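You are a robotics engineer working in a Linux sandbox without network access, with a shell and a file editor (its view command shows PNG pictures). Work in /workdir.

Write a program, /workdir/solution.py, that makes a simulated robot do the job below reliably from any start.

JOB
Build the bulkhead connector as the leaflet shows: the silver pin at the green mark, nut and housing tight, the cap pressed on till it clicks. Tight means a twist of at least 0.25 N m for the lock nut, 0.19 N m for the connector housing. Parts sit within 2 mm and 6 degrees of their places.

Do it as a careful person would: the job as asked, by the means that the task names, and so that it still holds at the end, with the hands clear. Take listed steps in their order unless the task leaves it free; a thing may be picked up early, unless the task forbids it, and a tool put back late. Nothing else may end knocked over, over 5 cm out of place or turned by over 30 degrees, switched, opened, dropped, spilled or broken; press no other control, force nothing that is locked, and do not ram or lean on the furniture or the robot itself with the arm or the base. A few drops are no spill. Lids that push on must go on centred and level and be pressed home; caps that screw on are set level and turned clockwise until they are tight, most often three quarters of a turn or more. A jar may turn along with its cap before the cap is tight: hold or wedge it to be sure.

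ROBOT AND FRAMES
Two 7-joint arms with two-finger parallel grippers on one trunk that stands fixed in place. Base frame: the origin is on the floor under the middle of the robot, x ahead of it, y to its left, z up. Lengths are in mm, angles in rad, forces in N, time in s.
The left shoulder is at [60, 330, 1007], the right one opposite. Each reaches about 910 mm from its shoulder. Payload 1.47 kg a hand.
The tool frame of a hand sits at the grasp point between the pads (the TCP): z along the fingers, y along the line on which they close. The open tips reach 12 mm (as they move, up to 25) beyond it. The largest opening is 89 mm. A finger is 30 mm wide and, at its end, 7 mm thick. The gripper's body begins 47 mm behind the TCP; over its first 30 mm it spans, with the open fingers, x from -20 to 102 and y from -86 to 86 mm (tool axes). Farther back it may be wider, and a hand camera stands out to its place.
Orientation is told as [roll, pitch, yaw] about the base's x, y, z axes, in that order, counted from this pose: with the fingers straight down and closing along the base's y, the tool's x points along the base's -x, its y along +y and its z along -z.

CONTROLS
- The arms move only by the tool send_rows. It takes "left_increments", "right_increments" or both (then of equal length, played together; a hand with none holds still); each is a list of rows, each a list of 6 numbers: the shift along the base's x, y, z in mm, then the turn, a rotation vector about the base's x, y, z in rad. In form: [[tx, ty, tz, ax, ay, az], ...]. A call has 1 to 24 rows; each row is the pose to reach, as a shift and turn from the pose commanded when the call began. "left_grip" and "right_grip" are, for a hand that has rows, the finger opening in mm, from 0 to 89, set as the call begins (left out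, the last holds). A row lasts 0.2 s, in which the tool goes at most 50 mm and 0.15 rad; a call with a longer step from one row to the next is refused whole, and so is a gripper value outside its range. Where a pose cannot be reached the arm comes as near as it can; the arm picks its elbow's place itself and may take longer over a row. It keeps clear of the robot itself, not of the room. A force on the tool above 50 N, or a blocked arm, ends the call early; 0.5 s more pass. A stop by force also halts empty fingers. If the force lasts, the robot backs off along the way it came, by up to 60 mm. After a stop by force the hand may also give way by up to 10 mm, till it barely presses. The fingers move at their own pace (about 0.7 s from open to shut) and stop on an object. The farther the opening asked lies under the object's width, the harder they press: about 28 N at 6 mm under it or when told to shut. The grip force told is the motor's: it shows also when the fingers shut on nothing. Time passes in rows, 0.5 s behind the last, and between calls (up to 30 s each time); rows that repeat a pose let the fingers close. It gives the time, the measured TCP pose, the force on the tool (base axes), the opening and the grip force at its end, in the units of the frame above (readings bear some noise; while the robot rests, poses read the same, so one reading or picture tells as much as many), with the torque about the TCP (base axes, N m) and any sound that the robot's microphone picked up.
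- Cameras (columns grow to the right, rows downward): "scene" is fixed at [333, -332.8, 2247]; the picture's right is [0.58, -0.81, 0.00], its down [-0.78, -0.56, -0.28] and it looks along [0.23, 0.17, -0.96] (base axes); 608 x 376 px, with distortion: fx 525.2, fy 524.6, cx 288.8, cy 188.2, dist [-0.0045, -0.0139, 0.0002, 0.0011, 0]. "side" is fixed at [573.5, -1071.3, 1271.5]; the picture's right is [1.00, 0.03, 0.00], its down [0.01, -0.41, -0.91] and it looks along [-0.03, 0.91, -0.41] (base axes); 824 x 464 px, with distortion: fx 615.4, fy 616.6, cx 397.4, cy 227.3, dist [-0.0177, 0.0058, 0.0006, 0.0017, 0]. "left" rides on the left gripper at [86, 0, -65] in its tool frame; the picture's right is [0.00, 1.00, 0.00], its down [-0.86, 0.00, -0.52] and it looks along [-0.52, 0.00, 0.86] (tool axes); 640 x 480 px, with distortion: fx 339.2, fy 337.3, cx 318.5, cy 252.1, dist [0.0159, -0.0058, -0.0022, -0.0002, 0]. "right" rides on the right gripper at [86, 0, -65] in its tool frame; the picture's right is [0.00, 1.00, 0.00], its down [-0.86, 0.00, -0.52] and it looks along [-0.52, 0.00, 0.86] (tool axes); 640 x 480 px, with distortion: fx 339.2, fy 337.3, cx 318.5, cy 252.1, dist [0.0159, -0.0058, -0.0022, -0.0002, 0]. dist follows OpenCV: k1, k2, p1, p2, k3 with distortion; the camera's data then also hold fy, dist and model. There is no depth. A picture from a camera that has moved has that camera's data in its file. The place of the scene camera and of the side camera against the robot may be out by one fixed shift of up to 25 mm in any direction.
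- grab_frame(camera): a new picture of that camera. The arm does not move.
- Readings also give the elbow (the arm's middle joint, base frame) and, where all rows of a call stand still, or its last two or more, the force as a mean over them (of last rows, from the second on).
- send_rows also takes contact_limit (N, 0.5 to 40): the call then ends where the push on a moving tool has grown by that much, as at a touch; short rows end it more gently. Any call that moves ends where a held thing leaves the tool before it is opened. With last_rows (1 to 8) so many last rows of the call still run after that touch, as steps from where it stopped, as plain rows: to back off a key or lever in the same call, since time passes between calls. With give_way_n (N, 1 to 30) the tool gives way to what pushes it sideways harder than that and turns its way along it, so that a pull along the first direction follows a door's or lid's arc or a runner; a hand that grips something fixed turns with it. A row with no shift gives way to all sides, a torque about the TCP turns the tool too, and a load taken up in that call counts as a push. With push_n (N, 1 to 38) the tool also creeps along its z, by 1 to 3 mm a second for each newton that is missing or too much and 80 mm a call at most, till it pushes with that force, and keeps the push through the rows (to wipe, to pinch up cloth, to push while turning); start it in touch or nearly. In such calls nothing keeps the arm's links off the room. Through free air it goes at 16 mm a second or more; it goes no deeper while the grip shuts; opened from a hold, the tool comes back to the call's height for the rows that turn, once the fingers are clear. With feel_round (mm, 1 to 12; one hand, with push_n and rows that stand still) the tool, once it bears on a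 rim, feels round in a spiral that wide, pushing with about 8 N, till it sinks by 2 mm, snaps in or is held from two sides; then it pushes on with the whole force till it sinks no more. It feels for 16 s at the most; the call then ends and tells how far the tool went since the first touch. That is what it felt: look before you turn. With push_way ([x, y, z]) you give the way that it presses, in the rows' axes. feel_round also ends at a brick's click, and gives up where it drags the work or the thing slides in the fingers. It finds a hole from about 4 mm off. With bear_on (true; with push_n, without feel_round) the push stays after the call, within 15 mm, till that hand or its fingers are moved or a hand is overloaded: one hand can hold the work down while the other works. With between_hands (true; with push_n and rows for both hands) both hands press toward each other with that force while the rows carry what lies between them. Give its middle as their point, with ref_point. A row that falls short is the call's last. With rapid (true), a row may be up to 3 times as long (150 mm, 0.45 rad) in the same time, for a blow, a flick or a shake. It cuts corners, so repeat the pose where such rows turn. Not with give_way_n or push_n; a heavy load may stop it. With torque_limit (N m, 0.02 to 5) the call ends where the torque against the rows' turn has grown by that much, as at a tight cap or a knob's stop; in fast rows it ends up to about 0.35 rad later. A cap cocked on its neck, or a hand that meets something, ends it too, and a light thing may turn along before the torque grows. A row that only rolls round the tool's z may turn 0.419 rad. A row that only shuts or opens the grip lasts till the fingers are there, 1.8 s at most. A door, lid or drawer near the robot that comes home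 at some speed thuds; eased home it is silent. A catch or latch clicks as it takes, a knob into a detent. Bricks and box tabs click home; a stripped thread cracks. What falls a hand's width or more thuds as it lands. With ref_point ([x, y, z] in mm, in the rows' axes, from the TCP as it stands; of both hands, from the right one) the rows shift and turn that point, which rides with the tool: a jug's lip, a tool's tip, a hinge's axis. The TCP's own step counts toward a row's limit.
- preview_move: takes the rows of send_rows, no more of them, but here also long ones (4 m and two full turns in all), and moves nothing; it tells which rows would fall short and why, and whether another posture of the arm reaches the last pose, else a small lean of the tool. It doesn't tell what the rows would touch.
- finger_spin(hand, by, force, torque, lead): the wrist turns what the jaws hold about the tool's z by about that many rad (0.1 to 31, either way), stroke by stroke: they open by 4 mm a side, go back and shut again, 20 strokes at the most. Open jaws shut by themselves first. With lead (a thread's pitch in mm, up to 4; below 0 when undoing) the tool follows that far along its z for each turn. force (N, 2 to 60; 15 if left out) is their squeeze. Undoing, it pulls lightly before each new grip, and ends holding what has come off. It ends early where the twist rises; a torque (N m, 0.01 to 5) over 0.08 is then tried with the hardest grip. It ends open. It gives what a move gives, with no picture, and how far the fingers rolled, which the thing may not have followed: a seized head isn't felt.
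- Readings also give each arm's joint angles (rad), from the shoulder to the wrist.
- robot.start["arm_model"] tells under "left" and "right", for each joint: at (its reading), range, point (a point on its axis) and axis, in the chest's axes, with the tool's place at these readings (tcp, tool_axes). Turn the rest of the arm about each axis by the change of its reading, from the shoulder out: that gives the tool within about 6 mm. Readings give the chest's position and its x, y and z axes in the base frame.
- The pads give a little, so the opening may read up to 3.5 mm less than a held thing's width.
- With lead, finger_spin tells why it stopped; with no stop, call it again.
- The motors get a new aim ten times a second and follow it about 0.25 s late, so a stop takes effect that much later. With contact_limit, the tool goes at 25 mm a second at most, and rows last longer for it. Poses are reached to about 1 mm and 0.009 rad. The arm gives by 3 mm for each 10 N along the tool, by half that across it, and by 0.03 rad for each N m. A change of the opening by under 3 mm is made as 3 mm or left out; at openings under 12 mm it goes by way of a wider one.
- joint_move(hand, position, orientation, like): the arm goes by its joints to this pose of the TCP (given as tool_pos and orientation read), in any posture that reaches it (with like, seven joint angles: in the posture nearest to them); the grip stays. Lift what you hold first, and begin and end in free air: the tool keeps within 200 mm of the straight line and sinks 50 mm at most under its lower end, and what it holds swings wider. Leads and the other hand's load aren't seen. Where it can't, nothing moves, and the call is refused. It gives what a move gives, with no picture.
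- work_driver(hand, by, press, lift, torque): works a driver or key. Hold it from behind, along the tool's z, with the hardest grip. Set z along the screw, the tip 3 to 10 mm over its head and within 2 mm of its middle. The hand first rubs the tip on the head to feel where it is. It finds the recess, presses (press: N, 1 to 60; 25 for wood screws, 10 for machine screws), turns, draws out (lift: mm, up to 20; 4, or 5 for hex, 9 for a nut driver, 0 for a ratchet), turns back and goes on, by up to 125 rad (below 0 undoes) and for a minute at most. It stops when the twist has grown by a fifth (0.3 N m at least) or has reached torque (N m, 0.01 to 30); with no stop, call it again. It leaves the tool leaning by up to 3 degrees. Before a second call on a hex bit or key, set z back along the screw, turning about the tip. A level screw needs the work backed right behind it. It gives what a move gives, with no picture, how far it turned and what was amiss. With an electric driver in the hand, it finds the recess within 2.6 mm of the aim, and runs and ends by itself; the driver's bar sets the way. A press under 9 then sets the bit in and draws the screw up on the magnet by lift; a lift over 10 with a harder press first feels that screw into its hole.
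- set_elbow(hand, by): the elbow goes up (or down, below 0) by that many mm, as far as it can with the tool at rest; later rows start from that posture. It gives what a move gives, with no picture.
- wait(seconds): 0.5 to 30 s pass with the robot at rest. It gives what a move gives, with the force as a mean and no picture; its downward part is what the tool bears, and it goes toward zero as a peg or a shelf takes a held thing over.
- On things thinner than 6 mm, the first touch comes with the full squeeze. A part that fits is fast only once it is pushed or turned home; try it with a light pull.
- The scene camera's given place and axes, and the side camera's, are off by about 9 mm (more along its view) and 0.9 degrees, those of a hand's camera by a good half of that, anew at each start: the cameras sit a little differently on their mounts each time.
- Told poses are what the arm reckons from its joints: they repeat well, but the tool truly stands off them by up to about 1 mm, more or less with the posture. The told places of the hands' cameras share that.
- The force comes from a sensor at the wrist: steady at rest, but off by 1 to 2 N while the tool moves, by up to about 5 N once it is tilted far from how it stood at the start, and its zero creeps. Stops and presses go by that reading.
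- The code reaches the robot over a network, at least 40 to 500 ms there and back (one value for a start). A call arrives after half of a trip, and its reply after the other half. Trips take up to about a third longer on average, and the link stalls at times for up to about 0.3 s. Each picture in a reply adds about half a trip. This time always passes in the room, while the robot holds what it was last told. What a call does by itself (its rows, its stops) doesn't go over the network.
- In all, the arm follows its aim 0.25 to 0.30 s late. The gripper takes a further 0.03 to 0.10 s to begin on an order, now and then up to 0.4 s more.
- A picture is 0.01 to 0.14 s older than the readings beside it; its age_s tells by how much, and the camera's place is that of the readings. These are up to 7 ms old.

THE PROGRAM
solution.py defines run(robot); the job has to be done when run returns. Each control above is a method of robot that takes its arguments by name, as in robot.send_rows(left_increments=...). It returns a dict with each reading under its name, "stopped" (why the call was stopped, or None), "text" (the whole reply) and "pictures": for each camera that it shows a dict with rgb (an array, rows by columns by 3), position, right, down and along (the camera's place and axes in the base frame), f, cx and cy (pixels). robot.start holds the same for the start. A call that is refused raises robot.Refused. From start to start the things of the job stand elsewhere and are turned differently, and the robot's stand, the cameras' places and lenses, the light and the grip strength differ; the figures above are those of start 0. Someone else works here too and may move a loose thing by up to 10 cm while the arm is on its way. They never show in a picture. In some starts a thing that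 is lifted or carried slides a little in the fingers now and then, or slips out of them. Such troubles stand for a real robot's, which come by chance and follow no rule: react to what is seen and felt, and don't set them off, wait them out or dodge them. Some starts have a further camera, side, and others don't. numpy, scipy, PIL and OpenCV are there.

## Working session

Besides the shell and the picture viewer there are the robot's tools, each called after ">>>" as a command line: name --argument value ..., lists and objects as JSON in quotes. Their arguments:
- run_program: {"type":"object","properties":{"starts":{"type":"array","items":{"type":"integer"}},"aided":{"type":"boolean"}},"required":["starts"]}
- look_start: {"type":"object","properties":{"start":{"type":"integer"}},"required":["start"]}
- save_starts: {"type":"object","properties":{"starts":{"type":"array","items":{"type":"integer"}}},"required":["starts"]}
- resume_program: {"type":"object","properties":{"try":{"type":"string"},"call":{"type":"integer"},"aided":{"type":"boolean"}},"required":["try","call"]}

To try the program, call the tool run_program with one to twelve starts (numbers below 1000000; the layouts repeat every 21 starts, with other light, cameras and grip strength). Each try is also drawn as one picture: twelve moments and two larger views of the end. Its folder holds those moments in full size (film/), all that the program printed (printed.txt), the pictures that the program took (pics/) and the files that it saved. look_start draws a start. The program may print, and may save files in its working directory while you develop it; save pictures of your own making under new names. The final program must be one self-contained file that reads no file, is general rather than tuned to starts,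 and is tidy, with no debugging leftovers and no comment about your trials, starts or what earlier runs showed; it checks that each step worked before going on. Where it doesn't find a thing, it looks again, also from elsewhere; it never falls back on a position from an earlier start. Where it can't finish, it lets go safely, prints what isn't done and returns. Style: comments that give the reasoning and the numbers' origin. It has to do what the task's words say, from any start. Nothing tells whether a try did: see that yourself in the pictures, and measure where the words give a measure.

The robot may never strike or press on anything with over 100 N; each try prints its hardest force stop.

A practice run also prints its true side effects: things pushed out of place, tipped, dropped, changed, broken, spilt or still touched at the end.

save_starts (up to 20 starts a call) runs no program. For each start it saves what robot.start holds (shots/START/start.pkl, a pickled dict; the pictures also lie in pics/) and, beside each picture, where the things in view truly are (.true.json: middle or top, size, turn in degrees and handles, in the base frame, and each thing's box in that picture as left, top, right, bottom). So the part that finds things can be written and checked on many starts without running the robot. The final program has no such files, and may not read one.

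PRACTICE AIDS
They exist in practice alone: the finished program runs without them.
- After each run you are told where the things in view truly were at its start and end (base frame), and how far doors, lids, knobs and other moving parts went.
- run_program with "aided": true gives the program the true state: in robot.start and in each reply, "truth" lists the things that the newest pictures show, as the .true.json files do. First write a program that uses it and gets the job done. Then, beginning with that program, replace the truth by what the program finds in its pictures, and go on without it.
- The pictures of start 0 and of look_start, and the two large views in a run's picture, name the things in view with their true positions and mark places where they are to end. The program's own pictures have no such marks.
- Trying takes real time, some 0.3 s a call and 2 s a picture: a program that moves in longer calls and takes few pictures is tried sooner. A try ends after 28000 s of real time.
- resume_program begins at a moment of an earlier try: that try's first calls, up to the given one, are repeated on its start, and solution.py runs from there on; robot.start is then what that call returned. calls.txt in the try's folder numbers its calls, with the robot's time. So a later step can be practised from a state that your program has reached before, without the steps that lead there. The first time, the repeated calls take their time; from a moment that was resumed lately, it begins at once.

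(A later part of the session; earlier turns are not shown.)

```bash
cd /workdir; cat src/i_job.py src/j_run.py; cat dev/build.sh dev/x_slip.py dev/x_pins.py; ls dev
```

```text
# ---------------------------------------------------------------------------------------------
# The job
# ---------------------------------------------------------------------------------------------

HOVER = 12.0  # a part is checked this far above the connector
RELAY = 60.0  # the cost of laying a part on its side again: more than that of any way to stand it up
# Where to try when a part does not go in: along the heading (the direction that the fingers do
# not centre), across it, and turned (degrees).
NUDGES = [(0, 0, 0), (1, 0, 0), (-1, 0, 0), (0, 0, 3), (0, 0, -3), (0, 0.9, 0), (0, -0.9, 0), (2, 0, 0), (-2, 0, 0)]
# A pin that has swung in the fingers misses by much more. Only on the rack is there room to feel that far.
RACK_NUDGES = [(along, 0, 0) for along in sorted(span(-12.5, 12.5, 2.5), key=abs)]


class Job:
    def __init__(self, robot):
        self.bench = Bench(robot)
        self.core = Pose(np.zeros(3), spin(KEY))  # the lower insert's axis and green mark in the shell's frame

    def fitter(self):
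        """The arm that inspects, presses and turns. The arms disagree by up to 2 mm, so one does it all."""
        return self.bench.nearer_arm(self.bench.shell.at)

    # Taking and setting down

    def take(self, grasp):
        arm, part, pose, bench = grasp.arm, grasp.part, grasp.source, self.bench
        over = part.top(pose) - (pose @ grasp.hold).apply(hand_points(grasp.opening))[:, 2].min()
        bench.travel(arm, (pose @ grasp.hold).shifted((over + 22) * UP), grasp.opening)
        if part not in bench.fallen:
            pose = bench.resight(part, arm.look())
        if pose is None:
            raise Missed(f"the {part.name} is not where it was")
        goal = pose @ grasp.hold
        arm.glide(goal.shifted((over + 6) * UP))
        if part is GASKET or part in PINS and pose.tilt > ON_ITS_SIDE:
            # So thin a thing is squeezed out again unless the fingertips bear on what it lies on.
            arm.lower(goal.shifted(-3 * UP), 4, step=1)
            arm.follow([arm.tool.shifted(-UP)] * 2)
        else:
            arm.lower(goal, 5, step=2.5)
        if arm.tool.at[2] > goal.at[2] + (5 if part in bench.fallen else 3):
            raise Missed(f"the fingers touched something on their way to the {part.name}")
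        arm.grip(part.width - part.squeeze)
        # The pads give by up to 3.5 mm, and they may have caught a pin by its collar.
        if not max(part.width - 5, 2) <= arm.opening <= (2 * part.radius if part in PINS else part.width) + 3:
            arm.grip(grasp.opening)
            raise Missed(f"the fingers did not close on the {part.name}")
        held = arm.tool.inverse() @ pose
        held.at[1] = grasp.hold.inverse().at[1]  # the fingers have pushed it into their middle
        arm.held = part, held
        del bench.lying[part]
        return pose

    def check_in_hand(self, arm, view):
        """Measure how the part sits in the fingers now; it may have slid between the pads."""
        part, held = arm.held
        if part in PINS:  # the camera sees a pin nearly end on, and it mirrors what is around it
            return
        # The soft seal is an oval while it is held.
        squash = Pose(np.zeros(3), np.diag([1, min((arm.opening + 0.8) / part.width, 1) if part is SEAL else 1, 1]))
        believed, frame = view.tool @ squash @ held, spin(view.tool.yaw)
        pivot = held.inverse().apply([0, 0, tip_reach(part.width) - 4])
        loose = 4 if part is GASKET else 0.3  # held by its wall, it can sag and swing
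        slack = (2, 0.2, 2, loose, 1.5, 2 if part.period else loose)
        slides = [nudged(believed, np.array([x, 0, z, 0, pitch, 0]), frame, pivot)
                  for x, z, pitch in lattice(span(-9, 9, 1.5), span(-max(part.slide, 10), 5, 1.5), span(-12, 12, 4))]
        slid = best_pose(view, part.shape, [believed] + slides, width=0.9)
        (pose, support), (other, more) = (fit([view], part.shape, start, slack, frame, pivot, reaches=(3, 2, 1.5))
                                          for start in (believed, slid))
        if more > support + 0.08:
            pose, support = other, more
        seen = view.tool.inverse() @ pose
        seen = Pose(seen.at, rot(rotvec(seen.axes)))
        # One picture is good to about 3 mm in depth and 4 degrees; within that the grip is the better guide.
        if support > 0.3 and (part is GASKET or seen.distance_to(held) > 3.5 or seen.angle_to(held) > 4.5):
            arm.held = part, seen

    def feel_in(self, arm, goal, within, nudges):
        """Lower the held part onto a pose, trying beside it if it stops more than so far above."""
        part, held = arm.held
        for along, across, turn in nudges:
            if turn and not part.period:
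                continue
            tool = Pose(goal.at + spin(arm.tool.yaw) @ [along, across, 0], spin(turn) @ goal.axes) @ held.inverse()
            arm.rise(3 * bool(along or across or turn))
            arm.glide(Pose(np.r_[tool.at[:2], arm.tool.at[2]], tool.axes))
            arm.lower(tool, 6)
            self.bench.check_hold(arm)
            if arm.tool.at[2] < tool.at[2] + within:
                arm.grip(part.width + 10)
                arm.held = None
                return True
        return False

    def insert(self, arm, seat):
        """Bring the held part to its seat (in the shell's frame, at bench height). True if it went in."""
        part, bench = arm.held[0], self.bench

        def hovering():
            return (bench.shell @ seat).shifted((bench.built + HOVER + part.slide) * UP) @ arm.held[1].inverse()

        for _ in range(1 if part in PINS else 2):  # each miss swings a pin further round in the fingers
            bench.travel(arm, hovering())
            for _ in range(3):
                view = arm.look()
                self.check_in_hand(arm, view)
                bench.anchor(view, arm)
                if arm.tool.distance_to(hovering()) < 3 and arm.tool.angle_to(hovering()) < 2.5:
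                    break
                bench.travel(arm, hovering())
            fingers = arm.held[1].inverse().apply(hand_points(round(arm.opening)))[:, 2].min()
            low = max(part.rest - 1.5, part.floor - fingers)
            if self.feel_in(arm, (bench.shell @ seat).shifted(low * UP), 3 if part in PINS else 4, NUDGES):
                return True
        return False

    def set_down(self, arm, pose):
        """Put the held part down on the mat, or stand a pin in the rack."""
        part, bench = arm.held[0], self.bench
        racked = part in PINS and pose.at[2] > BENCH + 2 and pose.tilt < 1
        bench.travel(arm, pose.shifted((45 if racked else 20) * UP) @ arm.held[1].inverse())
        if not racked:
            self.feel_in(arm, pose.shifted(-6 * UP), np.inf, NUDGES[:1])
        elif not self.feel_in(arm, pose.shifted(9 * UP), 6, RACK_NUDGES):
            self.let_go(arm)

    def let_go(self, arm):
        """Put the held part on a free spot of the mat, just as it hangs."""
        part, pose = arm.held[0], arm.tool @ arm.held[1]
        self.set_down(arm, part.resting(self.bench.free_spots(part, pose.at)[0], pose.axes))

    def stopovers(self, part, source):
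        """Poses in which to put a part down, the most useful first: cost, pose, step it may be turned by."""
        bench = self.bench
        spots = list(enumerate(bench.free_spots(part, source.at)))

        def tilted(tilt):
            return rot(np.radians(tilt - source.tilt) * unit(np.cross(UP, source.axes[:, 2]))) @ source.axes

        if part not in PINS:  # let go at up to 32 degrees, even the housing rocks onto its base
            for tilt, (rank, spot) in itertools.product((0, 20, 32) if source.tilt > ON_ITS_SIDE else (0,), spots):
                yield 10 + tilt + rank / 5, part.resting(spot, tilted(tilt)), 1
        elif source.tilt < ON_ITS_SIDE or abs(source.tilt - 90) < 7:  # a propped pin is not seen well enough
            for slot in bench.free_slots():
                yield 10, Pose(slot, tilted(0)), 1
        if source.tilt > ON_ITS_SIDE:  # it may have to be laid another way round before it can be stood up
            for (rank, spot), heading in itertools.product(spots, range(0, 360, 30)):
                axes = spin(heading - heading_of(source.axes[:, 2])) @ tilted(90)
                yield RELAY + 2 * rank, part.resting(spot, axes), 360

    def plan(self, part, seat, failed):
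        """A grasp and True for the way to the connector, or else one that leaves the part better placed."""
        bench, blocks = self.bench, self.bench.blocks(but=part)
        goal = (bench.shell @ seat).shifted(max(part.rest, part.floor - part.bite) * UP)

        def way_home(grasps):
            return easiest(grasps, goal, part.period, bench.blocks(but=part, connector=False))

        def cost_onward(pose):
            if pose.tilt < ON_ITS_SIDE and part in bench.fallen:
                return 0
            onward = clear_grasps(bench.arms, part, pose, blocks)
            if pose.tilt > ON_ITS_SIDE:
                stands = itertools.takewhile(lambda stop: stop[0] < RELAY, self.stopovers(part, pose))
                handy = [grasp for grasp in onward if grasp.source is pose and grasp.cost < 7]
                way = next(filter(None, (easiest(handy, stand, 1, blocks) for _, stand, _ in stands)), None)
                return way.cost if way else 100  # laid in the open, it can at least be taken again
            home = way_home(onward)
            return min(home.cost if home else np.inf, 15 + onward[0].cost if onward else np.inf)

        grasps = clear_grasps(bench.arms, part, bench.lying[part], blocks, failed)
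        best = direct = None if part in bench.fallen else way_home(grasps)
        least = best.cost if best else np.inf
        for cost, pose, period in self.stopovers(part, bench.lying[part]):
            grasp = easiest(grasps, pose, period, blocks) if cost < least else None
            if grasp and cost + grasp.cost < least:
                cost += grasp.cost + cost_onward(grasp.target)
                if cost < least:
                    best, least = grasp, cost
        return best, best is direct

    def mount(self, part, seat):
        """Fetch a part and put it on the connector. Gives the arm that did it."""
        bench, failed = self.bench, []
        for _ in range(15):
            grasp, home = self.plan(part, seat, failed)
            if grasp is None:
                raise Stuck(f"there is no clear way to take the {part.name}")
            arm, trust, done = grasp.arm, True, False
            try:
                source = self.take(grasp)
                done = home and self.insert(arm, Pose(seat.at, bench.shell.axes.T @ grasp.target.axes))
                if not done:
                    self.set_down(arm, source if home else grasp.target)
            except Missed as trouble:
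                print(f"{trouble}; looking again")
                trust = not failed
                failed.append(grasp.source @ grasp.hold)
            last = arm.tool.at
            at_connector = np.hypot(*(last - bench.shell.at)[:2]) < 60
            if at_connector:
                bench.built = max(bench.built, part.rest + part.height)
            if done:
                return arm
            arm.rise(70)
            if not bench.seek(part, last, trust):
                if at_connector:  # it may have dropped into its place; the step's own check will tell
                    return arm
                raise Stuck(f"the {part.name} is lost")
        raise Stuck(f"the {part.name} could not be fitted")

    def inspect(self, part, seat):
        """Where a part really sits on the connector, in the shell's frame, or None if it is not there."""
        bench = self.bench
        view = bench.look_at(bench.shell.at + (part.rest + part.height) * UP, 160, self.fitter, lean=20)
        bench.anchor(view, self.fitter)
        expected = (bench.shell @ seat).shifted(part.rest * UP)
        if part in (NUT, RING):  # what they sit on stands out above them
            view = view.without(bench.shell.apply(circle(24, bench.built)[:, :3]))
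        pose = best_pose(view, part.shape, [expected.shifted(up * UP) for up in span(0, 30, 1.5)])
        pose, support = fit([view], part.shape, pose, (0.4, 0.4, 4, 2, 2, 3 if part.period else 0.01))
        return bench.shell.inverse() @ pose if support > 0.4 else None

    def upright(self, heading, tips, opening):
        """The tool straight down over the connector, its fingertips at this height."""
        place = self.bench.shell.at + (tips + tip_reach(opening)) * UP
        return Pose(place, hand_axes(self.fitter.outward(place) + heading, 0))

    def press(self, part, force, heading=0.0):
        """Press a part down with the fingertips. Gives how far it still stands above its rest."""
        bench, arm = self.bench, self.fitter
        opening = 0 if part in (LOWER, CAP) else 2 * part.radius - (4 if part is GASKET else 6)
        top = part.rest + part.height
        bench.travel(arm, self.upright(heading, bench.built + 30, opening), opening)
        arm.lower(self.upright(heading, top - 2, opening), 5, step=2.5)
        arm.follow([arm.tool] * 8, push_n=force)
        above = arm.tool.at[2] - self.upright(heading, top, opening).at[2]
        # The arm's aim has sunk by 0.7 mm a newton. Spread fingers open, lest they take the part along.
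        arm.glide(arm.tool.shifted((bench.built + 20 - top + 0.7 * force) * UP), opening=1.15 * opening)
        return above

    def tighten(self, part, tips, needed):
        """Screw a part down, fingertips at this height, until it bears the needed twist. Gives the turns."""
        bench, arm = self.bench, self.fitter
        opening, stroke = part.width + 14, 2 * ROLL - 20
        start = self.upright(ROLL, tips, part.width)
        bench.travel(arm, start.shifted((bench.built + 30 - tips) * UP), opening)
        arm.glide(start.shifted((part.rest + part.height + 5 - tips) * UP))
        if not arm.lower(start, 6, step=4):
            raise Stuck(f"the fingers cannot get round the {part.name}")
        for strokes in range(12):  # it takes four turns at most, that is seven strokes
            zero, peak, angle = arm.twist, 0.0, 0.0
            arm.grip(part.width - 12)
            while angle < stroke - 5 and peak < 1.2 * needed:
                # Rows of 0.1 rad: the twist then overshoots no further than the pads would slip anyway.
                rows = [Pose(arm.tool.at - THREAD * turn / 360 * UP, spin(-turn) @ arm.tool.axes)
                        for turn in span(0, stroke - angle, 5.7)[1:]]
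                if not arm.follow(rows, torque_limit=0.22):
                    peak = self.bear(arm, 1.55 * needed + zero) - zero
                angle = start.yaw - arm.tool.yaw
            arm.grip(opening)
            if peak >= 1.2 * needed:
                arm.rise(bench.built + 14 - tips)
                return (strokes * stroke + angle) / 360
            # The part has drawn the hand aside, so the first move misses by that much. A grip off
            # the middle would lever the shell out of its pocket.
            arm.glide(start)
            arm.glide(start)
        raise Stuck(f"the {part.name} does not get tight")

    def bear(self, arm, twist):
        """Turn on in small steps, reading the twist at rest, until it reaches this. Gives the highest."""
        peak = -np.inf
        for _ in range(10):
            arm.follow([Pose(arm.tool.at, spin(-1.7) @ arm.tool.axes)] * 3)
            peak = max(peak, arm.twist)
            if peak > twist:
                break
        return peak

    # The steps of the leaflet

    def fit_part(self, part, seat=Pose(np.zeros(3))):
        """Mount a part and see that it sits; one that seems to hang too high is pressed home."""
        self.mount(part, seat)
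        felt_home = False
        for heading in (0, 90, 45, None):
            pose = self.inspect(part, seat)
            if pose and (felt_home or pose.at[2] < part.rest + 2.5 and pose.tilt < 7):
                return pose
            felt_home = heading is not None and self.press(part, 10, heading) < 1.5
        raise Stuck(f"the {part.name} does not sit in its place")

    def gasket(self):
        """Dropped over the barrel, it tends to hang on the thread; it is pressed down all round."""
        self.mount(GASKET, Pose(np.zeros(3)))
        heights = [np.inf]
        for heading in (90, 0, 45, -45, 90, 0):
            heights.append(self.press(GASKET, 10, heading))
            if max(heights[-2:]) < 2:
                return
        raise Stuck("the gasket does not lie flat on the flange")

    def screw_on(self, part, tips, needed, home):
        """Set a threaded part on, tighten it, and see that it has run all the way down."""
        self.fit_part(part)
        travel = THREAD * self.tighten(part, tips, needed)
        self.bench.built = max(self.bench.built - travel, home + part.height, 45)
        if part.rest - travel > home + 1:
            raise Stuck(f"the {part.name} has jammed on its thread")

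    def nut(self):
        self.screw_on(NUT, 30.2, 0.25, 28)

    def lower_insert(self):
        pose = self.fit_part(LOWER, self.core)
        self.core = Pose(np.r_[pose.at[:2], 0], spin(pose.yaw))

    def hole(self, number):
        """A hole of the lower insert in the shell's frame; number 0 is at the green mark."""
        return self.core @ Pose(PITCH_CIRCLE * level(60 * number), spin(60 * number))

    def read_holes(self, arm, pins):
        """What stands in each hole, seen from above; if not so many pins, it looks again otherwise."""
        bench = self.bench
        for turn, lean in ((0, 28), (50, 28), (-50, 22)):
            view = bench.look_at(bench.shell.at + EARTH.mouth * UP, 150, arm, turn, lean)
            bench.anchor(view, arm)
            found = [pin_in(view, (bench.shell @ self.hole(number)).apply(EARTH.mouth * UP)) for number in range(6)]
            if found[0] == EARTH.name and found.count(None) == 6 - pins:
                break
        return found

    def pins(self):
        bench, found = self.bench, [None] * 6
        for count, pin in enumerate(PINS, 1):
            for _ in range(3):
                # The holes nearest the robot come first, where they hide least from the camera.
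                number = next(number for number in (0, 5, 4, 3, 1, 2) if not found[number])
                now = self.read_holes(self.mount(pin, self.hole(number)), count)
                if now[0] == EARTH.name and now.count(None) == 6 - count:
                    found = now
                    break
                if pin is EARTH and pin.name in now:  # in the wrong hole: it is drawn out again
                    bench.lying[pin] = (bench.shell @ self.hole(now.index(pin.name))).shifted(pin.rest * UP)
                    bench.built = pin.mouth
                elif not bench.seek(pin, bench.shell.at):
                    break
            if found.count(None) != 6 - count:
                raise Stuck(f"a {pin.name} is not in its hole")

    def seal(self):
        self.fit_part(SEAL, self.core)

    def upper_insert(self):
        self.fit_part(UPPER, self.core)

    def housing(self):
        self.screw_on(HOUSING, 55, 0.19, 38)

    def ring(self):
        self.fit_part(RING)

    def cap(self):
        for arm in self.bench.arms:
            arm.heard.clear()
        self.fit_part(CAP)
        for force in (20, 28, 36):
            self.press(CAP, force)
            if any("snap" in arm.heard for arm in self.bench.arms):
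                return
        raise Stuck("the cap does not click")


def run(robot):
    job = Job(robot)
    steps = [("finding the parts", job.bench.survey), ("gasket", job.gasket), ("lock nut", job.nut),
             ("lower insert", job.lower_insert), ("pins", job.pins), ("seal disc", job.seal),
             ("upper insert", job.upper_insert), ("housing", job.housing), ("coding ring", job.ring),
             ("cap", job.cap)]
    try:
        while steps:
            steps[0][1]()
            steps.pop(0)
    except (Stuck, robot.Refused) as trouble:
        print(f"Stopped: {trouble}. Not done: {', '.join(name for name, _ in steps)}.")
    for arm in job.bench.arms:
        with contextlib.suppress(Stuck, Missed, robot.Refused):
            if arm.held:
                job.let_go(arm)
            elif arm.grip_force > 5:
                arm.grip(arm.opening + 12)
        with contextlib.suppress(robot.Refused):
            job.bench.park(arm)
#!/bin/bash
# build.sh [final|STOP_AT]
cd /workdir
cat src/[a-y]_*.py > solution.py
if [ "$1" != final ]; then
  if [ -n "$1" ]; then sed "s/^_STOP_AT = None/_STOP_AT = '$1'/" dev/z_debug.py >> solution.py; else cat dev/z_debug.py >> solution.py; fi
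fi
python -m py_compile solution.py && wc -l solution.py

_DROP = {}
@_wrap(Bench, 'travel')
def _(old, s, arm, goal, opening=None):
    if not _DROP:
        rng = _DROP['rng'] = np.random.default_rng(int(abs(s.arms[0].robot.start['left_tool_pos'][0]) * 1e4) + _SEED)
        _DROP['todo'] = list(_WHICH(rng))
    rng = _DROP['rng']
    if arm.held and arm.held[0] in _DROP['todo'] and _sys._getframe(2).f_code.co_name == 'insert':
        part = arm.held[0]; _DROP['todo'].remove(part)
        height = max(s.safe_height(arm, arm.tool.toward(goal, sh)) for sh in span(0, 1, .05)); share = 0
        if rng.random() < (.15 if part in PINS else .45):
            h = (height - arm.tool.at[2]) * rng.uniform(.6, 1); arm.rise(h - 8)
            arm.follow([arm.tool.shifted(z * UP) for z in (4, 7, 8, 8)], arm.opening + 12)
        else:
            arm.rise(height - arm.tool.at[2]); g = Pose(np.r_[goal.at[:2], max(goal.at[2], height)], goal.axes); share = rng.uniform(.1, 1.05); a = arm.tool; n = int(a.distance_to(g) / 22 + abs(a.yaw - g.yaw) / 7) + 2
            rows = [a.toward(g, x) for x in span(0, 1, 1 / n)[1:]]; cut = max(int(share * len(rows)), 1); rows += rows[-1:] * 4
            arm.follow(rows[:cut]); arm.follow(rows[cut:cut + 3] + rows[cut:cut + 3][-1:], arm.opening + 12)
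        arm.held = None
        raise Missed(f'FORCED {part.name} {share:.1f}')
    return old(s, arm, goal, opening)
_SEED = 0
def _WHICH(rng):
    return [GASKET, LOWER, PINS[rng.integers(3)], PINS[3 + rng.integers(3)], HOUSING, [NUT, SEAL, UPPER, RING, CAP][rng.integers(5)]]

def _WHICH(rng): return PINS
def _exp(s):
    b = s.bench; s.lower_insert()
    for pin, k in zip(PINS, (0, 5, 4, 3, 1, 2)):
        _T['step'] = 'p%d' % k; n0 = _N[1]; _log('PIN', k)
        try:
            arm = s.mount(pin, s.hole(k)); r = s.read_holes(arm, PINS.index(pin) + 1)[k]
        except Stuck as e:
            r = e
            for a in b.arms:
                if a.held: s.let_go(a)
        _log('X', k, r, 'calls', _N[1] - n0, 'view', _N[0])
        if r != pin.name:
            ts = {tuple(t['centre']): t for v in b.overviews(LOOKOUTS[1:4]) for t in _T['now'] if 'pin' in t['name'] and t['tilt'] > 3}
            _log('X   truth', [(np.array(c) - b.shell.at, t['tilt'], t['yaw']) for c, t in ts.items()])
            if ts: break
    raise Stuck('done')
Job.gasket = _exp
build.sh
cal0.pkl
collect1.py
ex1.py
ex10.py
ex11.py
ex12.py
ex13.py
ex14.py
ex15.py
ex16.py
ex17.py
ex18.py
ex19.py
ex2.py
ex20.py
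ex21.py
ex3.py
ex4.py
ex5.py
ex6.py
ex7.py
ex8.py
ex9.py
joints.py
lib0.py
mont.py
mount_r0.npy
moves.py
off.py
pk.py
reg1.py
resume.sh
sub.py
t1.py
t2.py
t3.py
truth.py
vis0.py
vm.py
world.py
x_drop.py
x_gasket.py
x_pick.py
x_pins.py
x_resume.py
x_slip.py
z_debug.py
```

```bash
cd /workdir; cat dev/z_debug.py dev/resume.sh dev/x_resume.py dev/off.py dev/vm.py; for s in 114 115 117 119; do echo == $s; grep -E "SEEK|find_fallen| take |set_down|PRINT|resight|holes|STEP|^X|PIN" runs/045_start$s/log.txt | tail -14 | cut -c1-330; done
```

```text
# ---- debug tail ----
import pickle as _pk, sys as _sys, time as _time, traceback as _tb
np.set_printoptions(precision=1, suppress=True, linewidth=200)
_LOG = open('log.txt', 'w'); _N = [0, 0]; _T = {}
_NAMES = {GASKET: 'flange gasket', NUT: 'lock nut', LOWER: 'lower insert', SEAL: 'seal disc', UPPER: 'upper insert', HOUSING: 'connector housing', RING: 'coding ring', CAP: 'dust cap', EARTH: 'earth pin', **{p: 'contact pin' for p in GOLD}}
def _log(*a):
    print(*a, file=_LOG); _LOG.flush()
_print = print
def print(*a, **k):
    if 'file' not in k: _log('PRINT', *a)
    _print(*a, **k)
def _notes(r):
    return [l[:200].replace('the force on the tool changed by as much as was asked; the commanded pose now lies on the row','F').split(chr(39)+'s line')[0] for l in r['text'].split('\n') if l and not l.startswith(('left_', 'right_', 'chest', 'time:', 'stops so far')) and 'joints allow' not in l]
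def _wrap(cls, name):
    def deco(f):
        old = getattr(cls, name); setattr(cls, name, lambda *a, **k: f(old, *a, **k))
    return deco
def _ps(p):
    return 'None' if p is None else '%s yaw %.1f tilt %.1f' % (p.at, p.yaw, p.tilt)
def _truth(part, pose):
    c = pose.apply([0, 0, part.height / 2]); ts = [t for t in _T.get('now', []) if t['name'] == _NAMES[part]]
    if not ts: return 'no truth'
    t = min(ts, key=lambda t: np.linalg.norm(c - t['centre']))
    if part is LOWER: c = pose.apply([0, 1, part.height / 2])
    return 'err %s dyaw %.1f truetilt %s' % (c - t['centre'], wrap(pose.yaw - t['yaw'], part.period) if part.period else 0, t['tilt'])
@_wrap(Arm, 'look')
def _(old, s):
    r = s.robot.grab_frame(camera=s.side); _N[0] += 1; _N[1] += 1
    _T['now'] = r.get('truth', []); who = _sys._getframe(2).f_code.co_name
    d = dict(pictures=r['pictures'], truth=_T['now'], mount=(s.mount.at, s.mount.axes), state={k: v for k, v in s.reply.items() if k not in ('pictures', 'arm_model')},
             held=s.held and (s.held[0].name, s.held[1].at, s.held[1].axes))
    b = _T['job'].bench
    d['bench'] = {k: (getattr(b, k).at, getattr(b, k).axes) for k in ('fixture', 'shell', 'rack') if getattr(b, k)}; d['lying'] = [(p.name, q.at, q.axes) for p, q in b.lying.items()]; d['stand'] = b.stand and (b.stand.at, b.stand.axes); d['built'] = b.built; d['core'] = (_T['job'].core.at, _T['job'].core.axes)
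    name = 'v%03d_%s_%s' % (_N[0], _T.get('step', ''), who); _pk.dump(d, open(name + '.pkl', 'wb')); _log('  look', name, 'call', _N[1])
    return View(r['pictures'][s.side], s)
@_wrap(Arm, 'follow')
def _(old, s, poses, opening=None, **k):
    ok = old(s, poses, opening, **k); _N[1] += (len(poses) + 21) // 22
    who = _sys._getframe(2).f_code.co_name; e = s.tool.at - poses[-1].at
    if who != 'glide' or not ok or _notes(s.reply) or np.linalg.norm(e) > 2:
        _log('    %s %s t%.0f n%d' % (s.side[0], who, s.reply['time'], len(poses)), s.tool.at, 'e', e, 'h%.0f' % s.tool.yaw, 'F', s.force, 'Mz', s.twist, 'w', s.opening, s.grip_force, _notes(s.reply) or '')
    return ok
@_wrap(Arm, 'unwind')
def _(old, s):
    r = old(s); _N[1] += 1; _log("  unwind", r, s.side, s.tool.at, s.joints, _notes(s.reply) or ""); return r
@_wrap(Bench, 'calibrate')
def _(old, s, arm):
    old(s, arm); _log('  calib', arm.side, arm.mount.at - CAMERA.at, np.degrees(rotvec(arm.mount.axes @ CAMERA.axes.T)).round(2).tolist(), _ps(s.fixture))
@_wrap(Bench, 'anchor')
def _(old, s, view, arm):
    old(s, view, arm); t = [(t['centre'][:2], t['yaw']) for t in _T['now'] if t['name'] == 'connector shell']
    _log('  anchor', _ps(s.fixture), '| shell', _ps(s.fixture.inverse() @ s.shell), t, _T['fits'][-2:])
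_fit = fit
def fit(*a, **k):
    r = _fit(*a, **k); _T.setdefault('fits', []).append(round(float(r[1]), 2)); return r
@_wrap(Job, 'take')
def _(old, s, grasp):
    src = s.bench.lying[grasp.part]; t = src @ grasp.hold; u = grasp.target @ grasp.hold; ln = lambda t: np.degrees(np.arcsin(t.axes[2, 0]))
    _log(' take', grasp.part.name, grasp.arm.side, 'h%.0f lean %.0f -> h%.0f lean %.0f gap %.0f' % (t.yaw, ln(t), u.yaw, ln(u), grasp.gap), _ps(src), 'to', grasp.target.at, 'cost %.1f' % grasp.cost, 'spare %.0f %.0f' % (grasp.arm.spare(t), grasp.arm.spare(u)))
    return old(s, grasp)
@_wrap(Bench, 'resight')
def _(old, s, part, view):
    p = old(s, part, view); _log('  resight', _ps(p), _T['fits'][-1:], _truth(part, p) if p else ''); return p
@_wrap(Job, 'read_holes')
def _(old, s, arm, n):
    r = old(s, arm, n); _log('  holes', r); return r
@_wrap(Bench, 'seek')
def _(old, s, part, last, trust=True):
    t0 = _time.process_time(); r = old(s, part, last, trust); p = s.lying.get(part)
    _log('  SEEK', part.name, 'trust', trust, r, 'fallen', part in s.fallen, _ps(p), 'axis h%.0f' % heading_of(p.axes[:, 2]) if p else '', _truth(part, p) if p else '', 'cpu %.0f' % (_time.process_time() - t0)); return r
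_ff = find_fallen
def find_fallen(ev, part, near=None):
    r = _ff(ev, part, near); _log('  find_fallen %.2f' % r[0], len(ev), part.middle(r[1]), 'tilt %.0f' % r[1].tilt); return r
@_wrap(Job, 'set_down')
def _(old, s, arm, pose):
    _log('  set_down', _ps(pose)); return old(s, arm, pose)
@_wrap(Job, 'check_in_hand')
def _(old, s, arm, view):
    part, a = arm.held; old(s, arm, view); b = arm.held[1]; F = spin(view.tool.yaw); A, B = view.tool @ a, view.tool @ b
    _log('  inhand', part.name, 'moved', (B.at - A.at) @ F, np.degrees(rotvec(B.axes @ A.axes.T)) @ F, _T['fits'][-2:], '| before', _truth(part, A), '| after', _truth(part, B))
@_wrap(Job, 'inspect')
def _(old, s, part, seat):
    height = part.rest; p = old(s, part, seat); _log('  inspect', part.name, 'want', height, _ps(p), _T['fits'][-1:], _truth(part, s.bench.shell @ (p or seat.shifted(height * UP)))); return p
@_wrap(Job, 'press')
def _(old, s, *a):
    r = old(s, *a); _log('  press', a[0].name, a[1:], 'above %.1f' % r); return r
@_wrap(Job, '__init__')
def _(old, s, robot):
    old(s, robot); _T['job'] = s
def _step(cls, n):
    @_wrap(cls, n)
    def _(old, s, *a):
        _T['step'] = n; _log('STEP', n, 'call', _N[1], 'cpu %.0f' % _time.process_time())
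        if n == _STOP_AT: raise Stuck('debug stop')
        return old(s, *a)
_STOP_AT = None
_step(Bench, 'survey')
for _n in ('gasket', 'nut', 'lower_insert', 'pins', 'seal', 'upper_insert', 'housing', 'ring', 'cap'): _step(Job, _n)
_run = run
def run(robot):
    try: _run(robot)
    except Exception: _log(_tb.format_exc()); raise
    _log('END call', _N[1], 'cpu %.0f' % _time.process_time())
#!/bin/bash
# resume.sh RUN VIEWNUMBER 'python statements using job, b'
cd /workdir; dev/build.sh >/dev/null; cat dev/x_resume.py >> solution.py
cat >> solution.py <<EOF
def run(robot):
    job = _restore(robot, '$1', $2); b = job.bench
    try:
        $3
    except Stuck as e: print('Stuck', e)
EOF
python - <<EOF
import pickle,glob
d=pickle.load(open(sorted(glob.glob('runs/$1/v*.pkl'))[$2-1],'rb')); t=d['state']['time']
L=[l.split() for l in open('runs/$1/calls.txt')]
print('resume call',next(l for l in L if float(l[1])>=t-.06 and l[3]=='grab_frame'))
EOF

import glob as _glob, types as _types
def _restore(robot, rundir, number):
    fs = sorted(_glob.glob(f'/workdir/runs/{rundir}/v*.pkl')); ds = [_pk.load(open(f, 'rb')) for f in fs[:number]]; d = ds[-1]
    job = Job(robot); b = job.bench; arms = {a.side: a for a in b.arms}
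    for x in ds: arms[list(x['pictures'])[0]].mount = Pose(*x['mount'])
    for k, v in d['bench'].items(): setattr(b, k, Pose(*v))
    b.built = d['built']; job.core = Pose(*d['core'])
    def lying(x):
        if 'lying' not in x:
            out = {}
            for t in [t for y in ds[:4] for t in y['truth']]:
                for p in LOOSE + PINS:
                    c = np.array(t.get('centre', [0, 0, 0]))
                    if _NAMES[p] == t['name'] and p not in out and all(np.hypot(*(q.at - c)[:2]) > 5 for q in out.values()): out[p] = Pose(c - p.height / 2 * UP, spin(t['yaw'] if p.period else 0))
            return out
        out = {}; gold = GOLD[5 - sum(n == 'gold pin' for n, *_ in x['lying']):]
        for n, at, ax in x['lying']: out[gold.pop(0) if n == 'gold pin' else next(p for p in LOOSE + PINS if p.name == n)] = Pose(at, ax)
        return out
    first = next(x for f, x in zip(fs, ds) if 'survey' not in f)
    b.lying = lying(first); b.stand = Pose(b.lying[GASKET].at, b.fixture.axes); built, b.built = b.built, 45; b.first_parts = b.skins(); b.built = built; b.lying = lying(d)
    for x in ds[:4]:
        h = list(x['pictures'])[0]; st = x['state']; a = arms[h]; keep = a.tool, a.opening
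        a.tool = Pose(np.array(st[h + '_tool_pos']), Rotation.from_euler('xyz', st[h + '_orientation']).as_matrix() @ READ_AXES); a.opening = st[h + '_grip_width']
        b.first_views.append(View(x['pictures'][h], a)); a.tool, a.opening = keep
    return job
import sys,glob,pickle,os,time
sys.path.insert(0,'/workdir/dev')
def _load():
    src=''.join(open(f).read() for f in sorted(glob.glob('/workdir/src/[a-y]_*.py')))
    open('/tmp/sol.py','w').write(src); exec(compile(src,'/tmp/sol.py','exec'),globals())
_load()
np.set_printoptions(precision=2,suppress=True,linewidth=180)
def tool_of(st,h): return Pose(np.array(st[h+'_tool_pos']),Rotation.from_euler('xyz',st[h+'_orientation']).as_matrix()@np.diag([-1.,1,-1]))
def view(f,mount=None):
    r=pickle.load(open(f,'rb')); h=list(r['pictures'])[0]; st=r['state']
    m=mount[h] if isinstance(mount,dict) else mount
    import types; v=View(r['pictures'][h],types.SimpleNamespace(side=h,tool=tool_of(st,h),opening=st[h+'_grip_width'],mount=m or (Pose(*r['mount']) if 'mount' in r else CAMERA),held=None)); v.r=r; v.side=h; v.truth={t['name']:t for t in r.get('truth',[])}; v.file=f
    return v
def show(ims,cols=3,scale=1,out='/workdir/pics/m.png'):
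    ims=[np.clip(i,0,255).astype(np.uint8) for i in ims]; ims=[np.dstack([i]*3) if i.ndim==2 else i for i in ims]
    if scale!=1: ims=[cv2.resize(i,None,fx=scale,fy=scale,interpolation=cv2.INTER_AREA if scale<1 else cv2.INTER_CUBIC) for i in ims]
    H=max(i.shape[0] for i in ims); W=max(i.shape[1] for i in ims); rows=(len(ims)+cols-1)//cols
    o=np.zeros((rows*H,cols*W,3),np.uint8)
    for k,i in enumerate(ims): o[(k//cols)*H:(k//cols)*H+i.shape[0],(k%cols)*W:(k%cols)*W+i.shape[1]]=i
    cv2.imwrite(out,o[...,::-1])
RUNS={2:'runs/019_start2',**{s:f'runs/020_start{s}' for s in (1,3,4,5,11,19,20)}}
def mounts(s):
    c=pickle.load(open('/workdir/dev/cal0.pkl','rb')); return {h:nudged(CAMERA,c[s,h][:6]) for h in ('left','right')}
def overlay(v,items,half=None,scale=4,centre=None):
    """items: (shape,pose). crop round the first"""
    sh,p=items[0]; e=sh.edges(p.inverse().apply(v.camera.at)); px=v.project(p.apply(e[:,:3]))
    c=(px.min(0)+px.max(0))/2 if centre is None else centre
    half=half or int((px.max(0)-px.min(0)).max()/2+12)
    sc=scale if scale<20 else scale/(2*half)
    M=np.array([[sc,0,sc*(half-c[0])],[0,sc,sc*(half-c[1])]])
    n=int(round(2*half*sc))
    im=np.clip(cv2.warpAffine(v.rgb*(0.7+0.3*v.free[...,None]).astype(np.float32),M,(n,n),flags=cv2.INTER_CUBIC),0,255).astype(np.uint8)
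    for sh,p in items:
        e=seen_edges(v,sh,p)
        for q in v.project(p.apply(e[:,:3])): cv2.circle(im,tuple(np.round((M[:,:2]@q+M[:,2])*8).astype(int)),8,(255,0,255),-1,cv2.LINE_AA,3)
    return im
def label(im,t):
    im=np.ascontiguousarray(np.clip(im,0,255).astype(np.uint8))
    for k,l in enumerate(str(t).split('\n')): cv2.putText(im,l,(3,14+15*k),0,.45,(0,0,0),3); cv2.putText(im,l,(3,14+15*k),0,.45,(255,255,0),1)
    return im
def ortho(v,c,half=80,res=.25,step=10):
    g=np.arange(-half,half+1e-6,res); X,Y=np.meshgrid(-g,-g,indexing='ij')
    im=v.colours(np.stack([c[0]+X,c[1]+Y,np.full_like(X,c[2])],-1)); im=np.clip(im,0,255).astype(np.uint8); ov=im.copy(); n=len(g)
    for k in np.arange(-(half//step)*step,half+.1,step):
        p=int(round((k+half)/res)); col=(255,0,255) if k==0 else (0,255,255); cv2.line(ov,(p,0),(p,n),col,1); cv2.line(ov,(0,p),(n,p),col,1)
    return cv2.addWeighted(im,.75,ov,.25,0)
"""vm.py run pattern... : montage of saved views (cropped), with the held part's believed outline"""
import sys; sys.path.insert(0,'/workdir/dev')
from off import *
PARTS={p.name:p for p in LOOSE+PINS}
if __name__=='__main__':
    a=sys.argv[1:]; full='-f' in a; a=[x for x in a if x!='-f']
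    fs=[]
    for x in a:
        r,p=x.split('/'); fs+=sorted(glob.glob(f'/workdir/runs/{r}*/v*{p}*.pkl'))
    ims=[]
    for f in fs[:24]:
        v=view(f); im=255*(np.clip(v.rgb,0,255)/255)**.8
        ims.append(label(im if full else im[100:460,120:520],f.split('/')[-2]+'\n'+os.path.basename(f)[:-4]))
    show(ims,3 if full else 5)
== 114
 take silver pin right h5 lean 19 -> h0 lean 19 gap 7 [ 685.4 -234.9  744.6] yaw 0.0 tilt 0.0 to [664.4 -62.  780. ] cost 0.2 spare 174 135
  resight [ 685.1 -234.6  744.9] yaw 0.0 tilt 0.0 [0.79] err [0.1 0.4 0.4] dyaw 0.0 truetilt 0
PRINT FORCED silver pin 0.7; looking again
  find_fallen 1.33 4 [ 694.5 -121.9  761.8] tilt 62
  find_fallen 1.37 8 [ 693.8 -122.2  762.6] tilt 62
  SEEK silver pin trust True True fallen True [ 668.8 -150.4  743. ] yaw -161.6 tilt 62.5 axis h48 err [0.8 1.8 0.6] dyaw 0.0 truetilt 62 cpu 4
 take silver pin right h48 lean 34 -> h0 lean 6 gap 4 [ 668.8 -150.4  743. ] yaw -161.6 tilt 62.5 to [ 537.5 -350.   744.2] cost 2.0 spare 152 205
    r take t228 n2 [ 701.5 -114.3  790.6] e [ 0.2  0.  -0.2] h49 F [-0.2 -0.4  0.1] Mz 0.03 w 13.9 0.1 
  set_down [ 537.5 -350.   744.2] yaw 90.0 tilt 90.0
  find_fallen -0.28 4 [ 579.8 -351.9  760.2] tilt 67
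  SEEK silver pin trust True False fallen False None   cpu 2
X 0 the silver pin is lost calls 60 view 34
X   truth [(array([ -86.8, -301.4,    4. ]), 88, 89.0)]
PRINT Stopped: done. Not done: gasket, lock nut, lower insert, pins, seal disc, upper insert, housing, coding ring, cap.
== 115
 take gold pin right h15 lean 19 -> h62 lean 19 gap 7 [ 685.1 -198.9  744.6] yaw 0.0 tilt 0.0 to [653.4 -45.2 780. ] cost 0.3 spare 168 127
  resight [ 685.1 -198.9  745.1] yaw 0.0 tilt 0.0 [0.88] err [0.1 0.1 1.1] dyaw 0.0 truetilt 0
PRINT FORCED gold pin 0.4; looking again
  find_fallen 1.14 4 [ 692.5 -122.2  763.3] tilt 121
  find_fallen 1.78 8 [ 691.9 -122.9  761.9] tilt 61
  SEEK gold pin trust True True fallen True [ 685.1 -158.   741.9] yaw -151.0 tilt 60.8 axis h79 err [-0.1  1.1  0.9] dyaw 0.0 truetilt 62 cpu 4
 take gold pin right h79 lean 35 -> h-90 lean 6 gap 7 [ 685.1 -158.   741.9] yaw -151.0 tilt 60.8 to [ 580.  -309.   743.7] cost 2.4 spare 111 204
    r take t531 n2 [ 694.2 -111.6  791.6] e [-0.1 -0.1  0. ] h79 F [-0.4 -0.9  0.3] Mz -0.01 w 20.5 0.0 
  set_down [ 580.  -309.   743.7] yaw 0.0 tilt 90.0
  find_fallen 0.10 4 [ 587.  -350.9  761.9] tilt 119
  SEEK gold pin trust True False fallen False None   cpu 2
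X 4 the gold pin is lost calls 64 view 62
X   truth [(array([ -83.6, -297.5,    4. ]), 88, 3.0)]
PRINT Stopped: done. Not done: gasket, lock nut, lower insert, pins, seal disc, upper insert, housing, coding ring, cap.
== 117
 take silver pin right h5 lean 19 -> h0 lean 19 gap 7 [ 685.  -184.5  744.6] yaw 0.0 tilt 0.0 to [663.1 -11.4 780. ] cost 0.3 spare 164 111
  resight [ 685.3 -184.4  745. ] yaw 0.0 tilt 0.0 [0.79] err [0.3 0.6 0.5] dyaw 0.0 truetilt 0
PRINT FORCED silver pin 0.9; looking again
  find_fallen 1.21 4 [ 688.9 -107.8  746.3] tilt 88
  find_fallen 2.99 8 [ 688.2 -107.7  745.3] tilt 88
  SEEK silver pin trust True True fallen True [650.8 -87.4 743.9] yaw 62.9 tilt 88.0 axis h-28 err [1.2 0.3 1.3] dyaw 0.0 truetilt 88 cpu 4
 take silver pin right h-28 lean 21 -> h60 lean 19 gap 4 [650.8 -87.4 743.9] yaw 62.9 tilt 88.0 to [ 558.8 -411.8  743.5] cost 9.2 spare 119 234
    r take t264 n2 [ 677.3 -102.   768.9] e [0.  0.1 1. ] h-29 F [-1.6 -0.4  3.6] Mz 0.01 w 13.6 0.4 
  set_down [ 558.8 -411.8  743.5] yaw 150.0 tilt 90.0
  find_fallen 0.16 4 [ 581.5 -375.6  748.7] tilt 98
  SEEK silver pin trust True False fallen False None   cpu 2
X 0 the silver pin is lost calls 62 view 36
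X   truth [(array([ -83.5, -376.8,    4. ]), 88, -31.0)]
PRINT Stopped: done. Not done: gasket, lock nut, lower insert, pins, seal disc, upper insert, housing, coding ring, cap.
== 119
 take gold pin right h15 lean 19 -> h30 lean 19 gap 7 [ 685.5 -148.8  744.4] yaw 0.0 tilt 0.0 to [653.9  -6.1 780. ] cost 0.0 spare 156 127
  resight [ 685.6 -149.3  745.1] yaw 0.0 tilt 0.0 [0.82] err [ 0.6 -0.3  1.1] dyaw 0.0 truetilt 0
PRINT FORCED gold pin 0.9; looking again
  find_fallen 0.31 4 [766.  -27.7 744.8] tilt 89
  find_fallen 2.71 8 [764.3 -30.3 744.2] tilt 89
  SEEK gold pin trust True True fallen True [747.5 -67.8 743.2] yaw -14.7 tilt 88.6 axis h66 err [ 0.3 -0.3  0.2] dyaw 0.0 truetilt 88 cpu 4
 take gold pin right h66 lean 20 -> h-60 lean 19 gap 14 [747.5 -67.8 743.2] yaw -14.7 tilt 88.6 to [ 559.5 -264.5  744.3] cost 7.0 spare -1 224
    r take t276 n2 [777.1  -5.4 768.4] e [0.1 0.  1. ] h41 F [-1.  -0.6  3.2] Mz -0.01 w 33.6 0.4 
  set_down [ 559.5 -264.5  744.3] yaw -150.0 tilt 90.0
  find_fallen -0.10 4 [ 583.  -298.8  745.6] tilt 87
  SEEK gold pin trust True False fallen False None   cpu 2
X 5 the gold pin is lost calls 61 view 42
X   truth [(array([ -83.2, -296.9,    4. ]), 88, 34.0)]
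PRINT Stopped: done. Not done: gasket, lock nut, lower insert, pins, seal disc, upper insert, housing, coding ring, cap.
```

```bash
cd /workdir; python dev/vm.py 045_start114/033 045_start114/034 045_start117/035 045_start117/036 045_start119/040 045_start119/041 -f; ls runs/045_start114/v03*
```

```text
runs/045_start114/v030_p0_seek_fallen.pkl
runs/045_start114/v031_p0_seek_fallen.pkl
runs/045_start114/v032_p0_seek_fallen.pkl
runs/045_start114/v033_p0_seek_fallen.pkl
runs/045_start114/v034_p0_look_at.pkl
runs/045_start114/v035_p0_look_at.pkl
runs/045_start114/v036_p0_look_at.pkl
runs/045_start114/v037_p0_look_at.pkl
```

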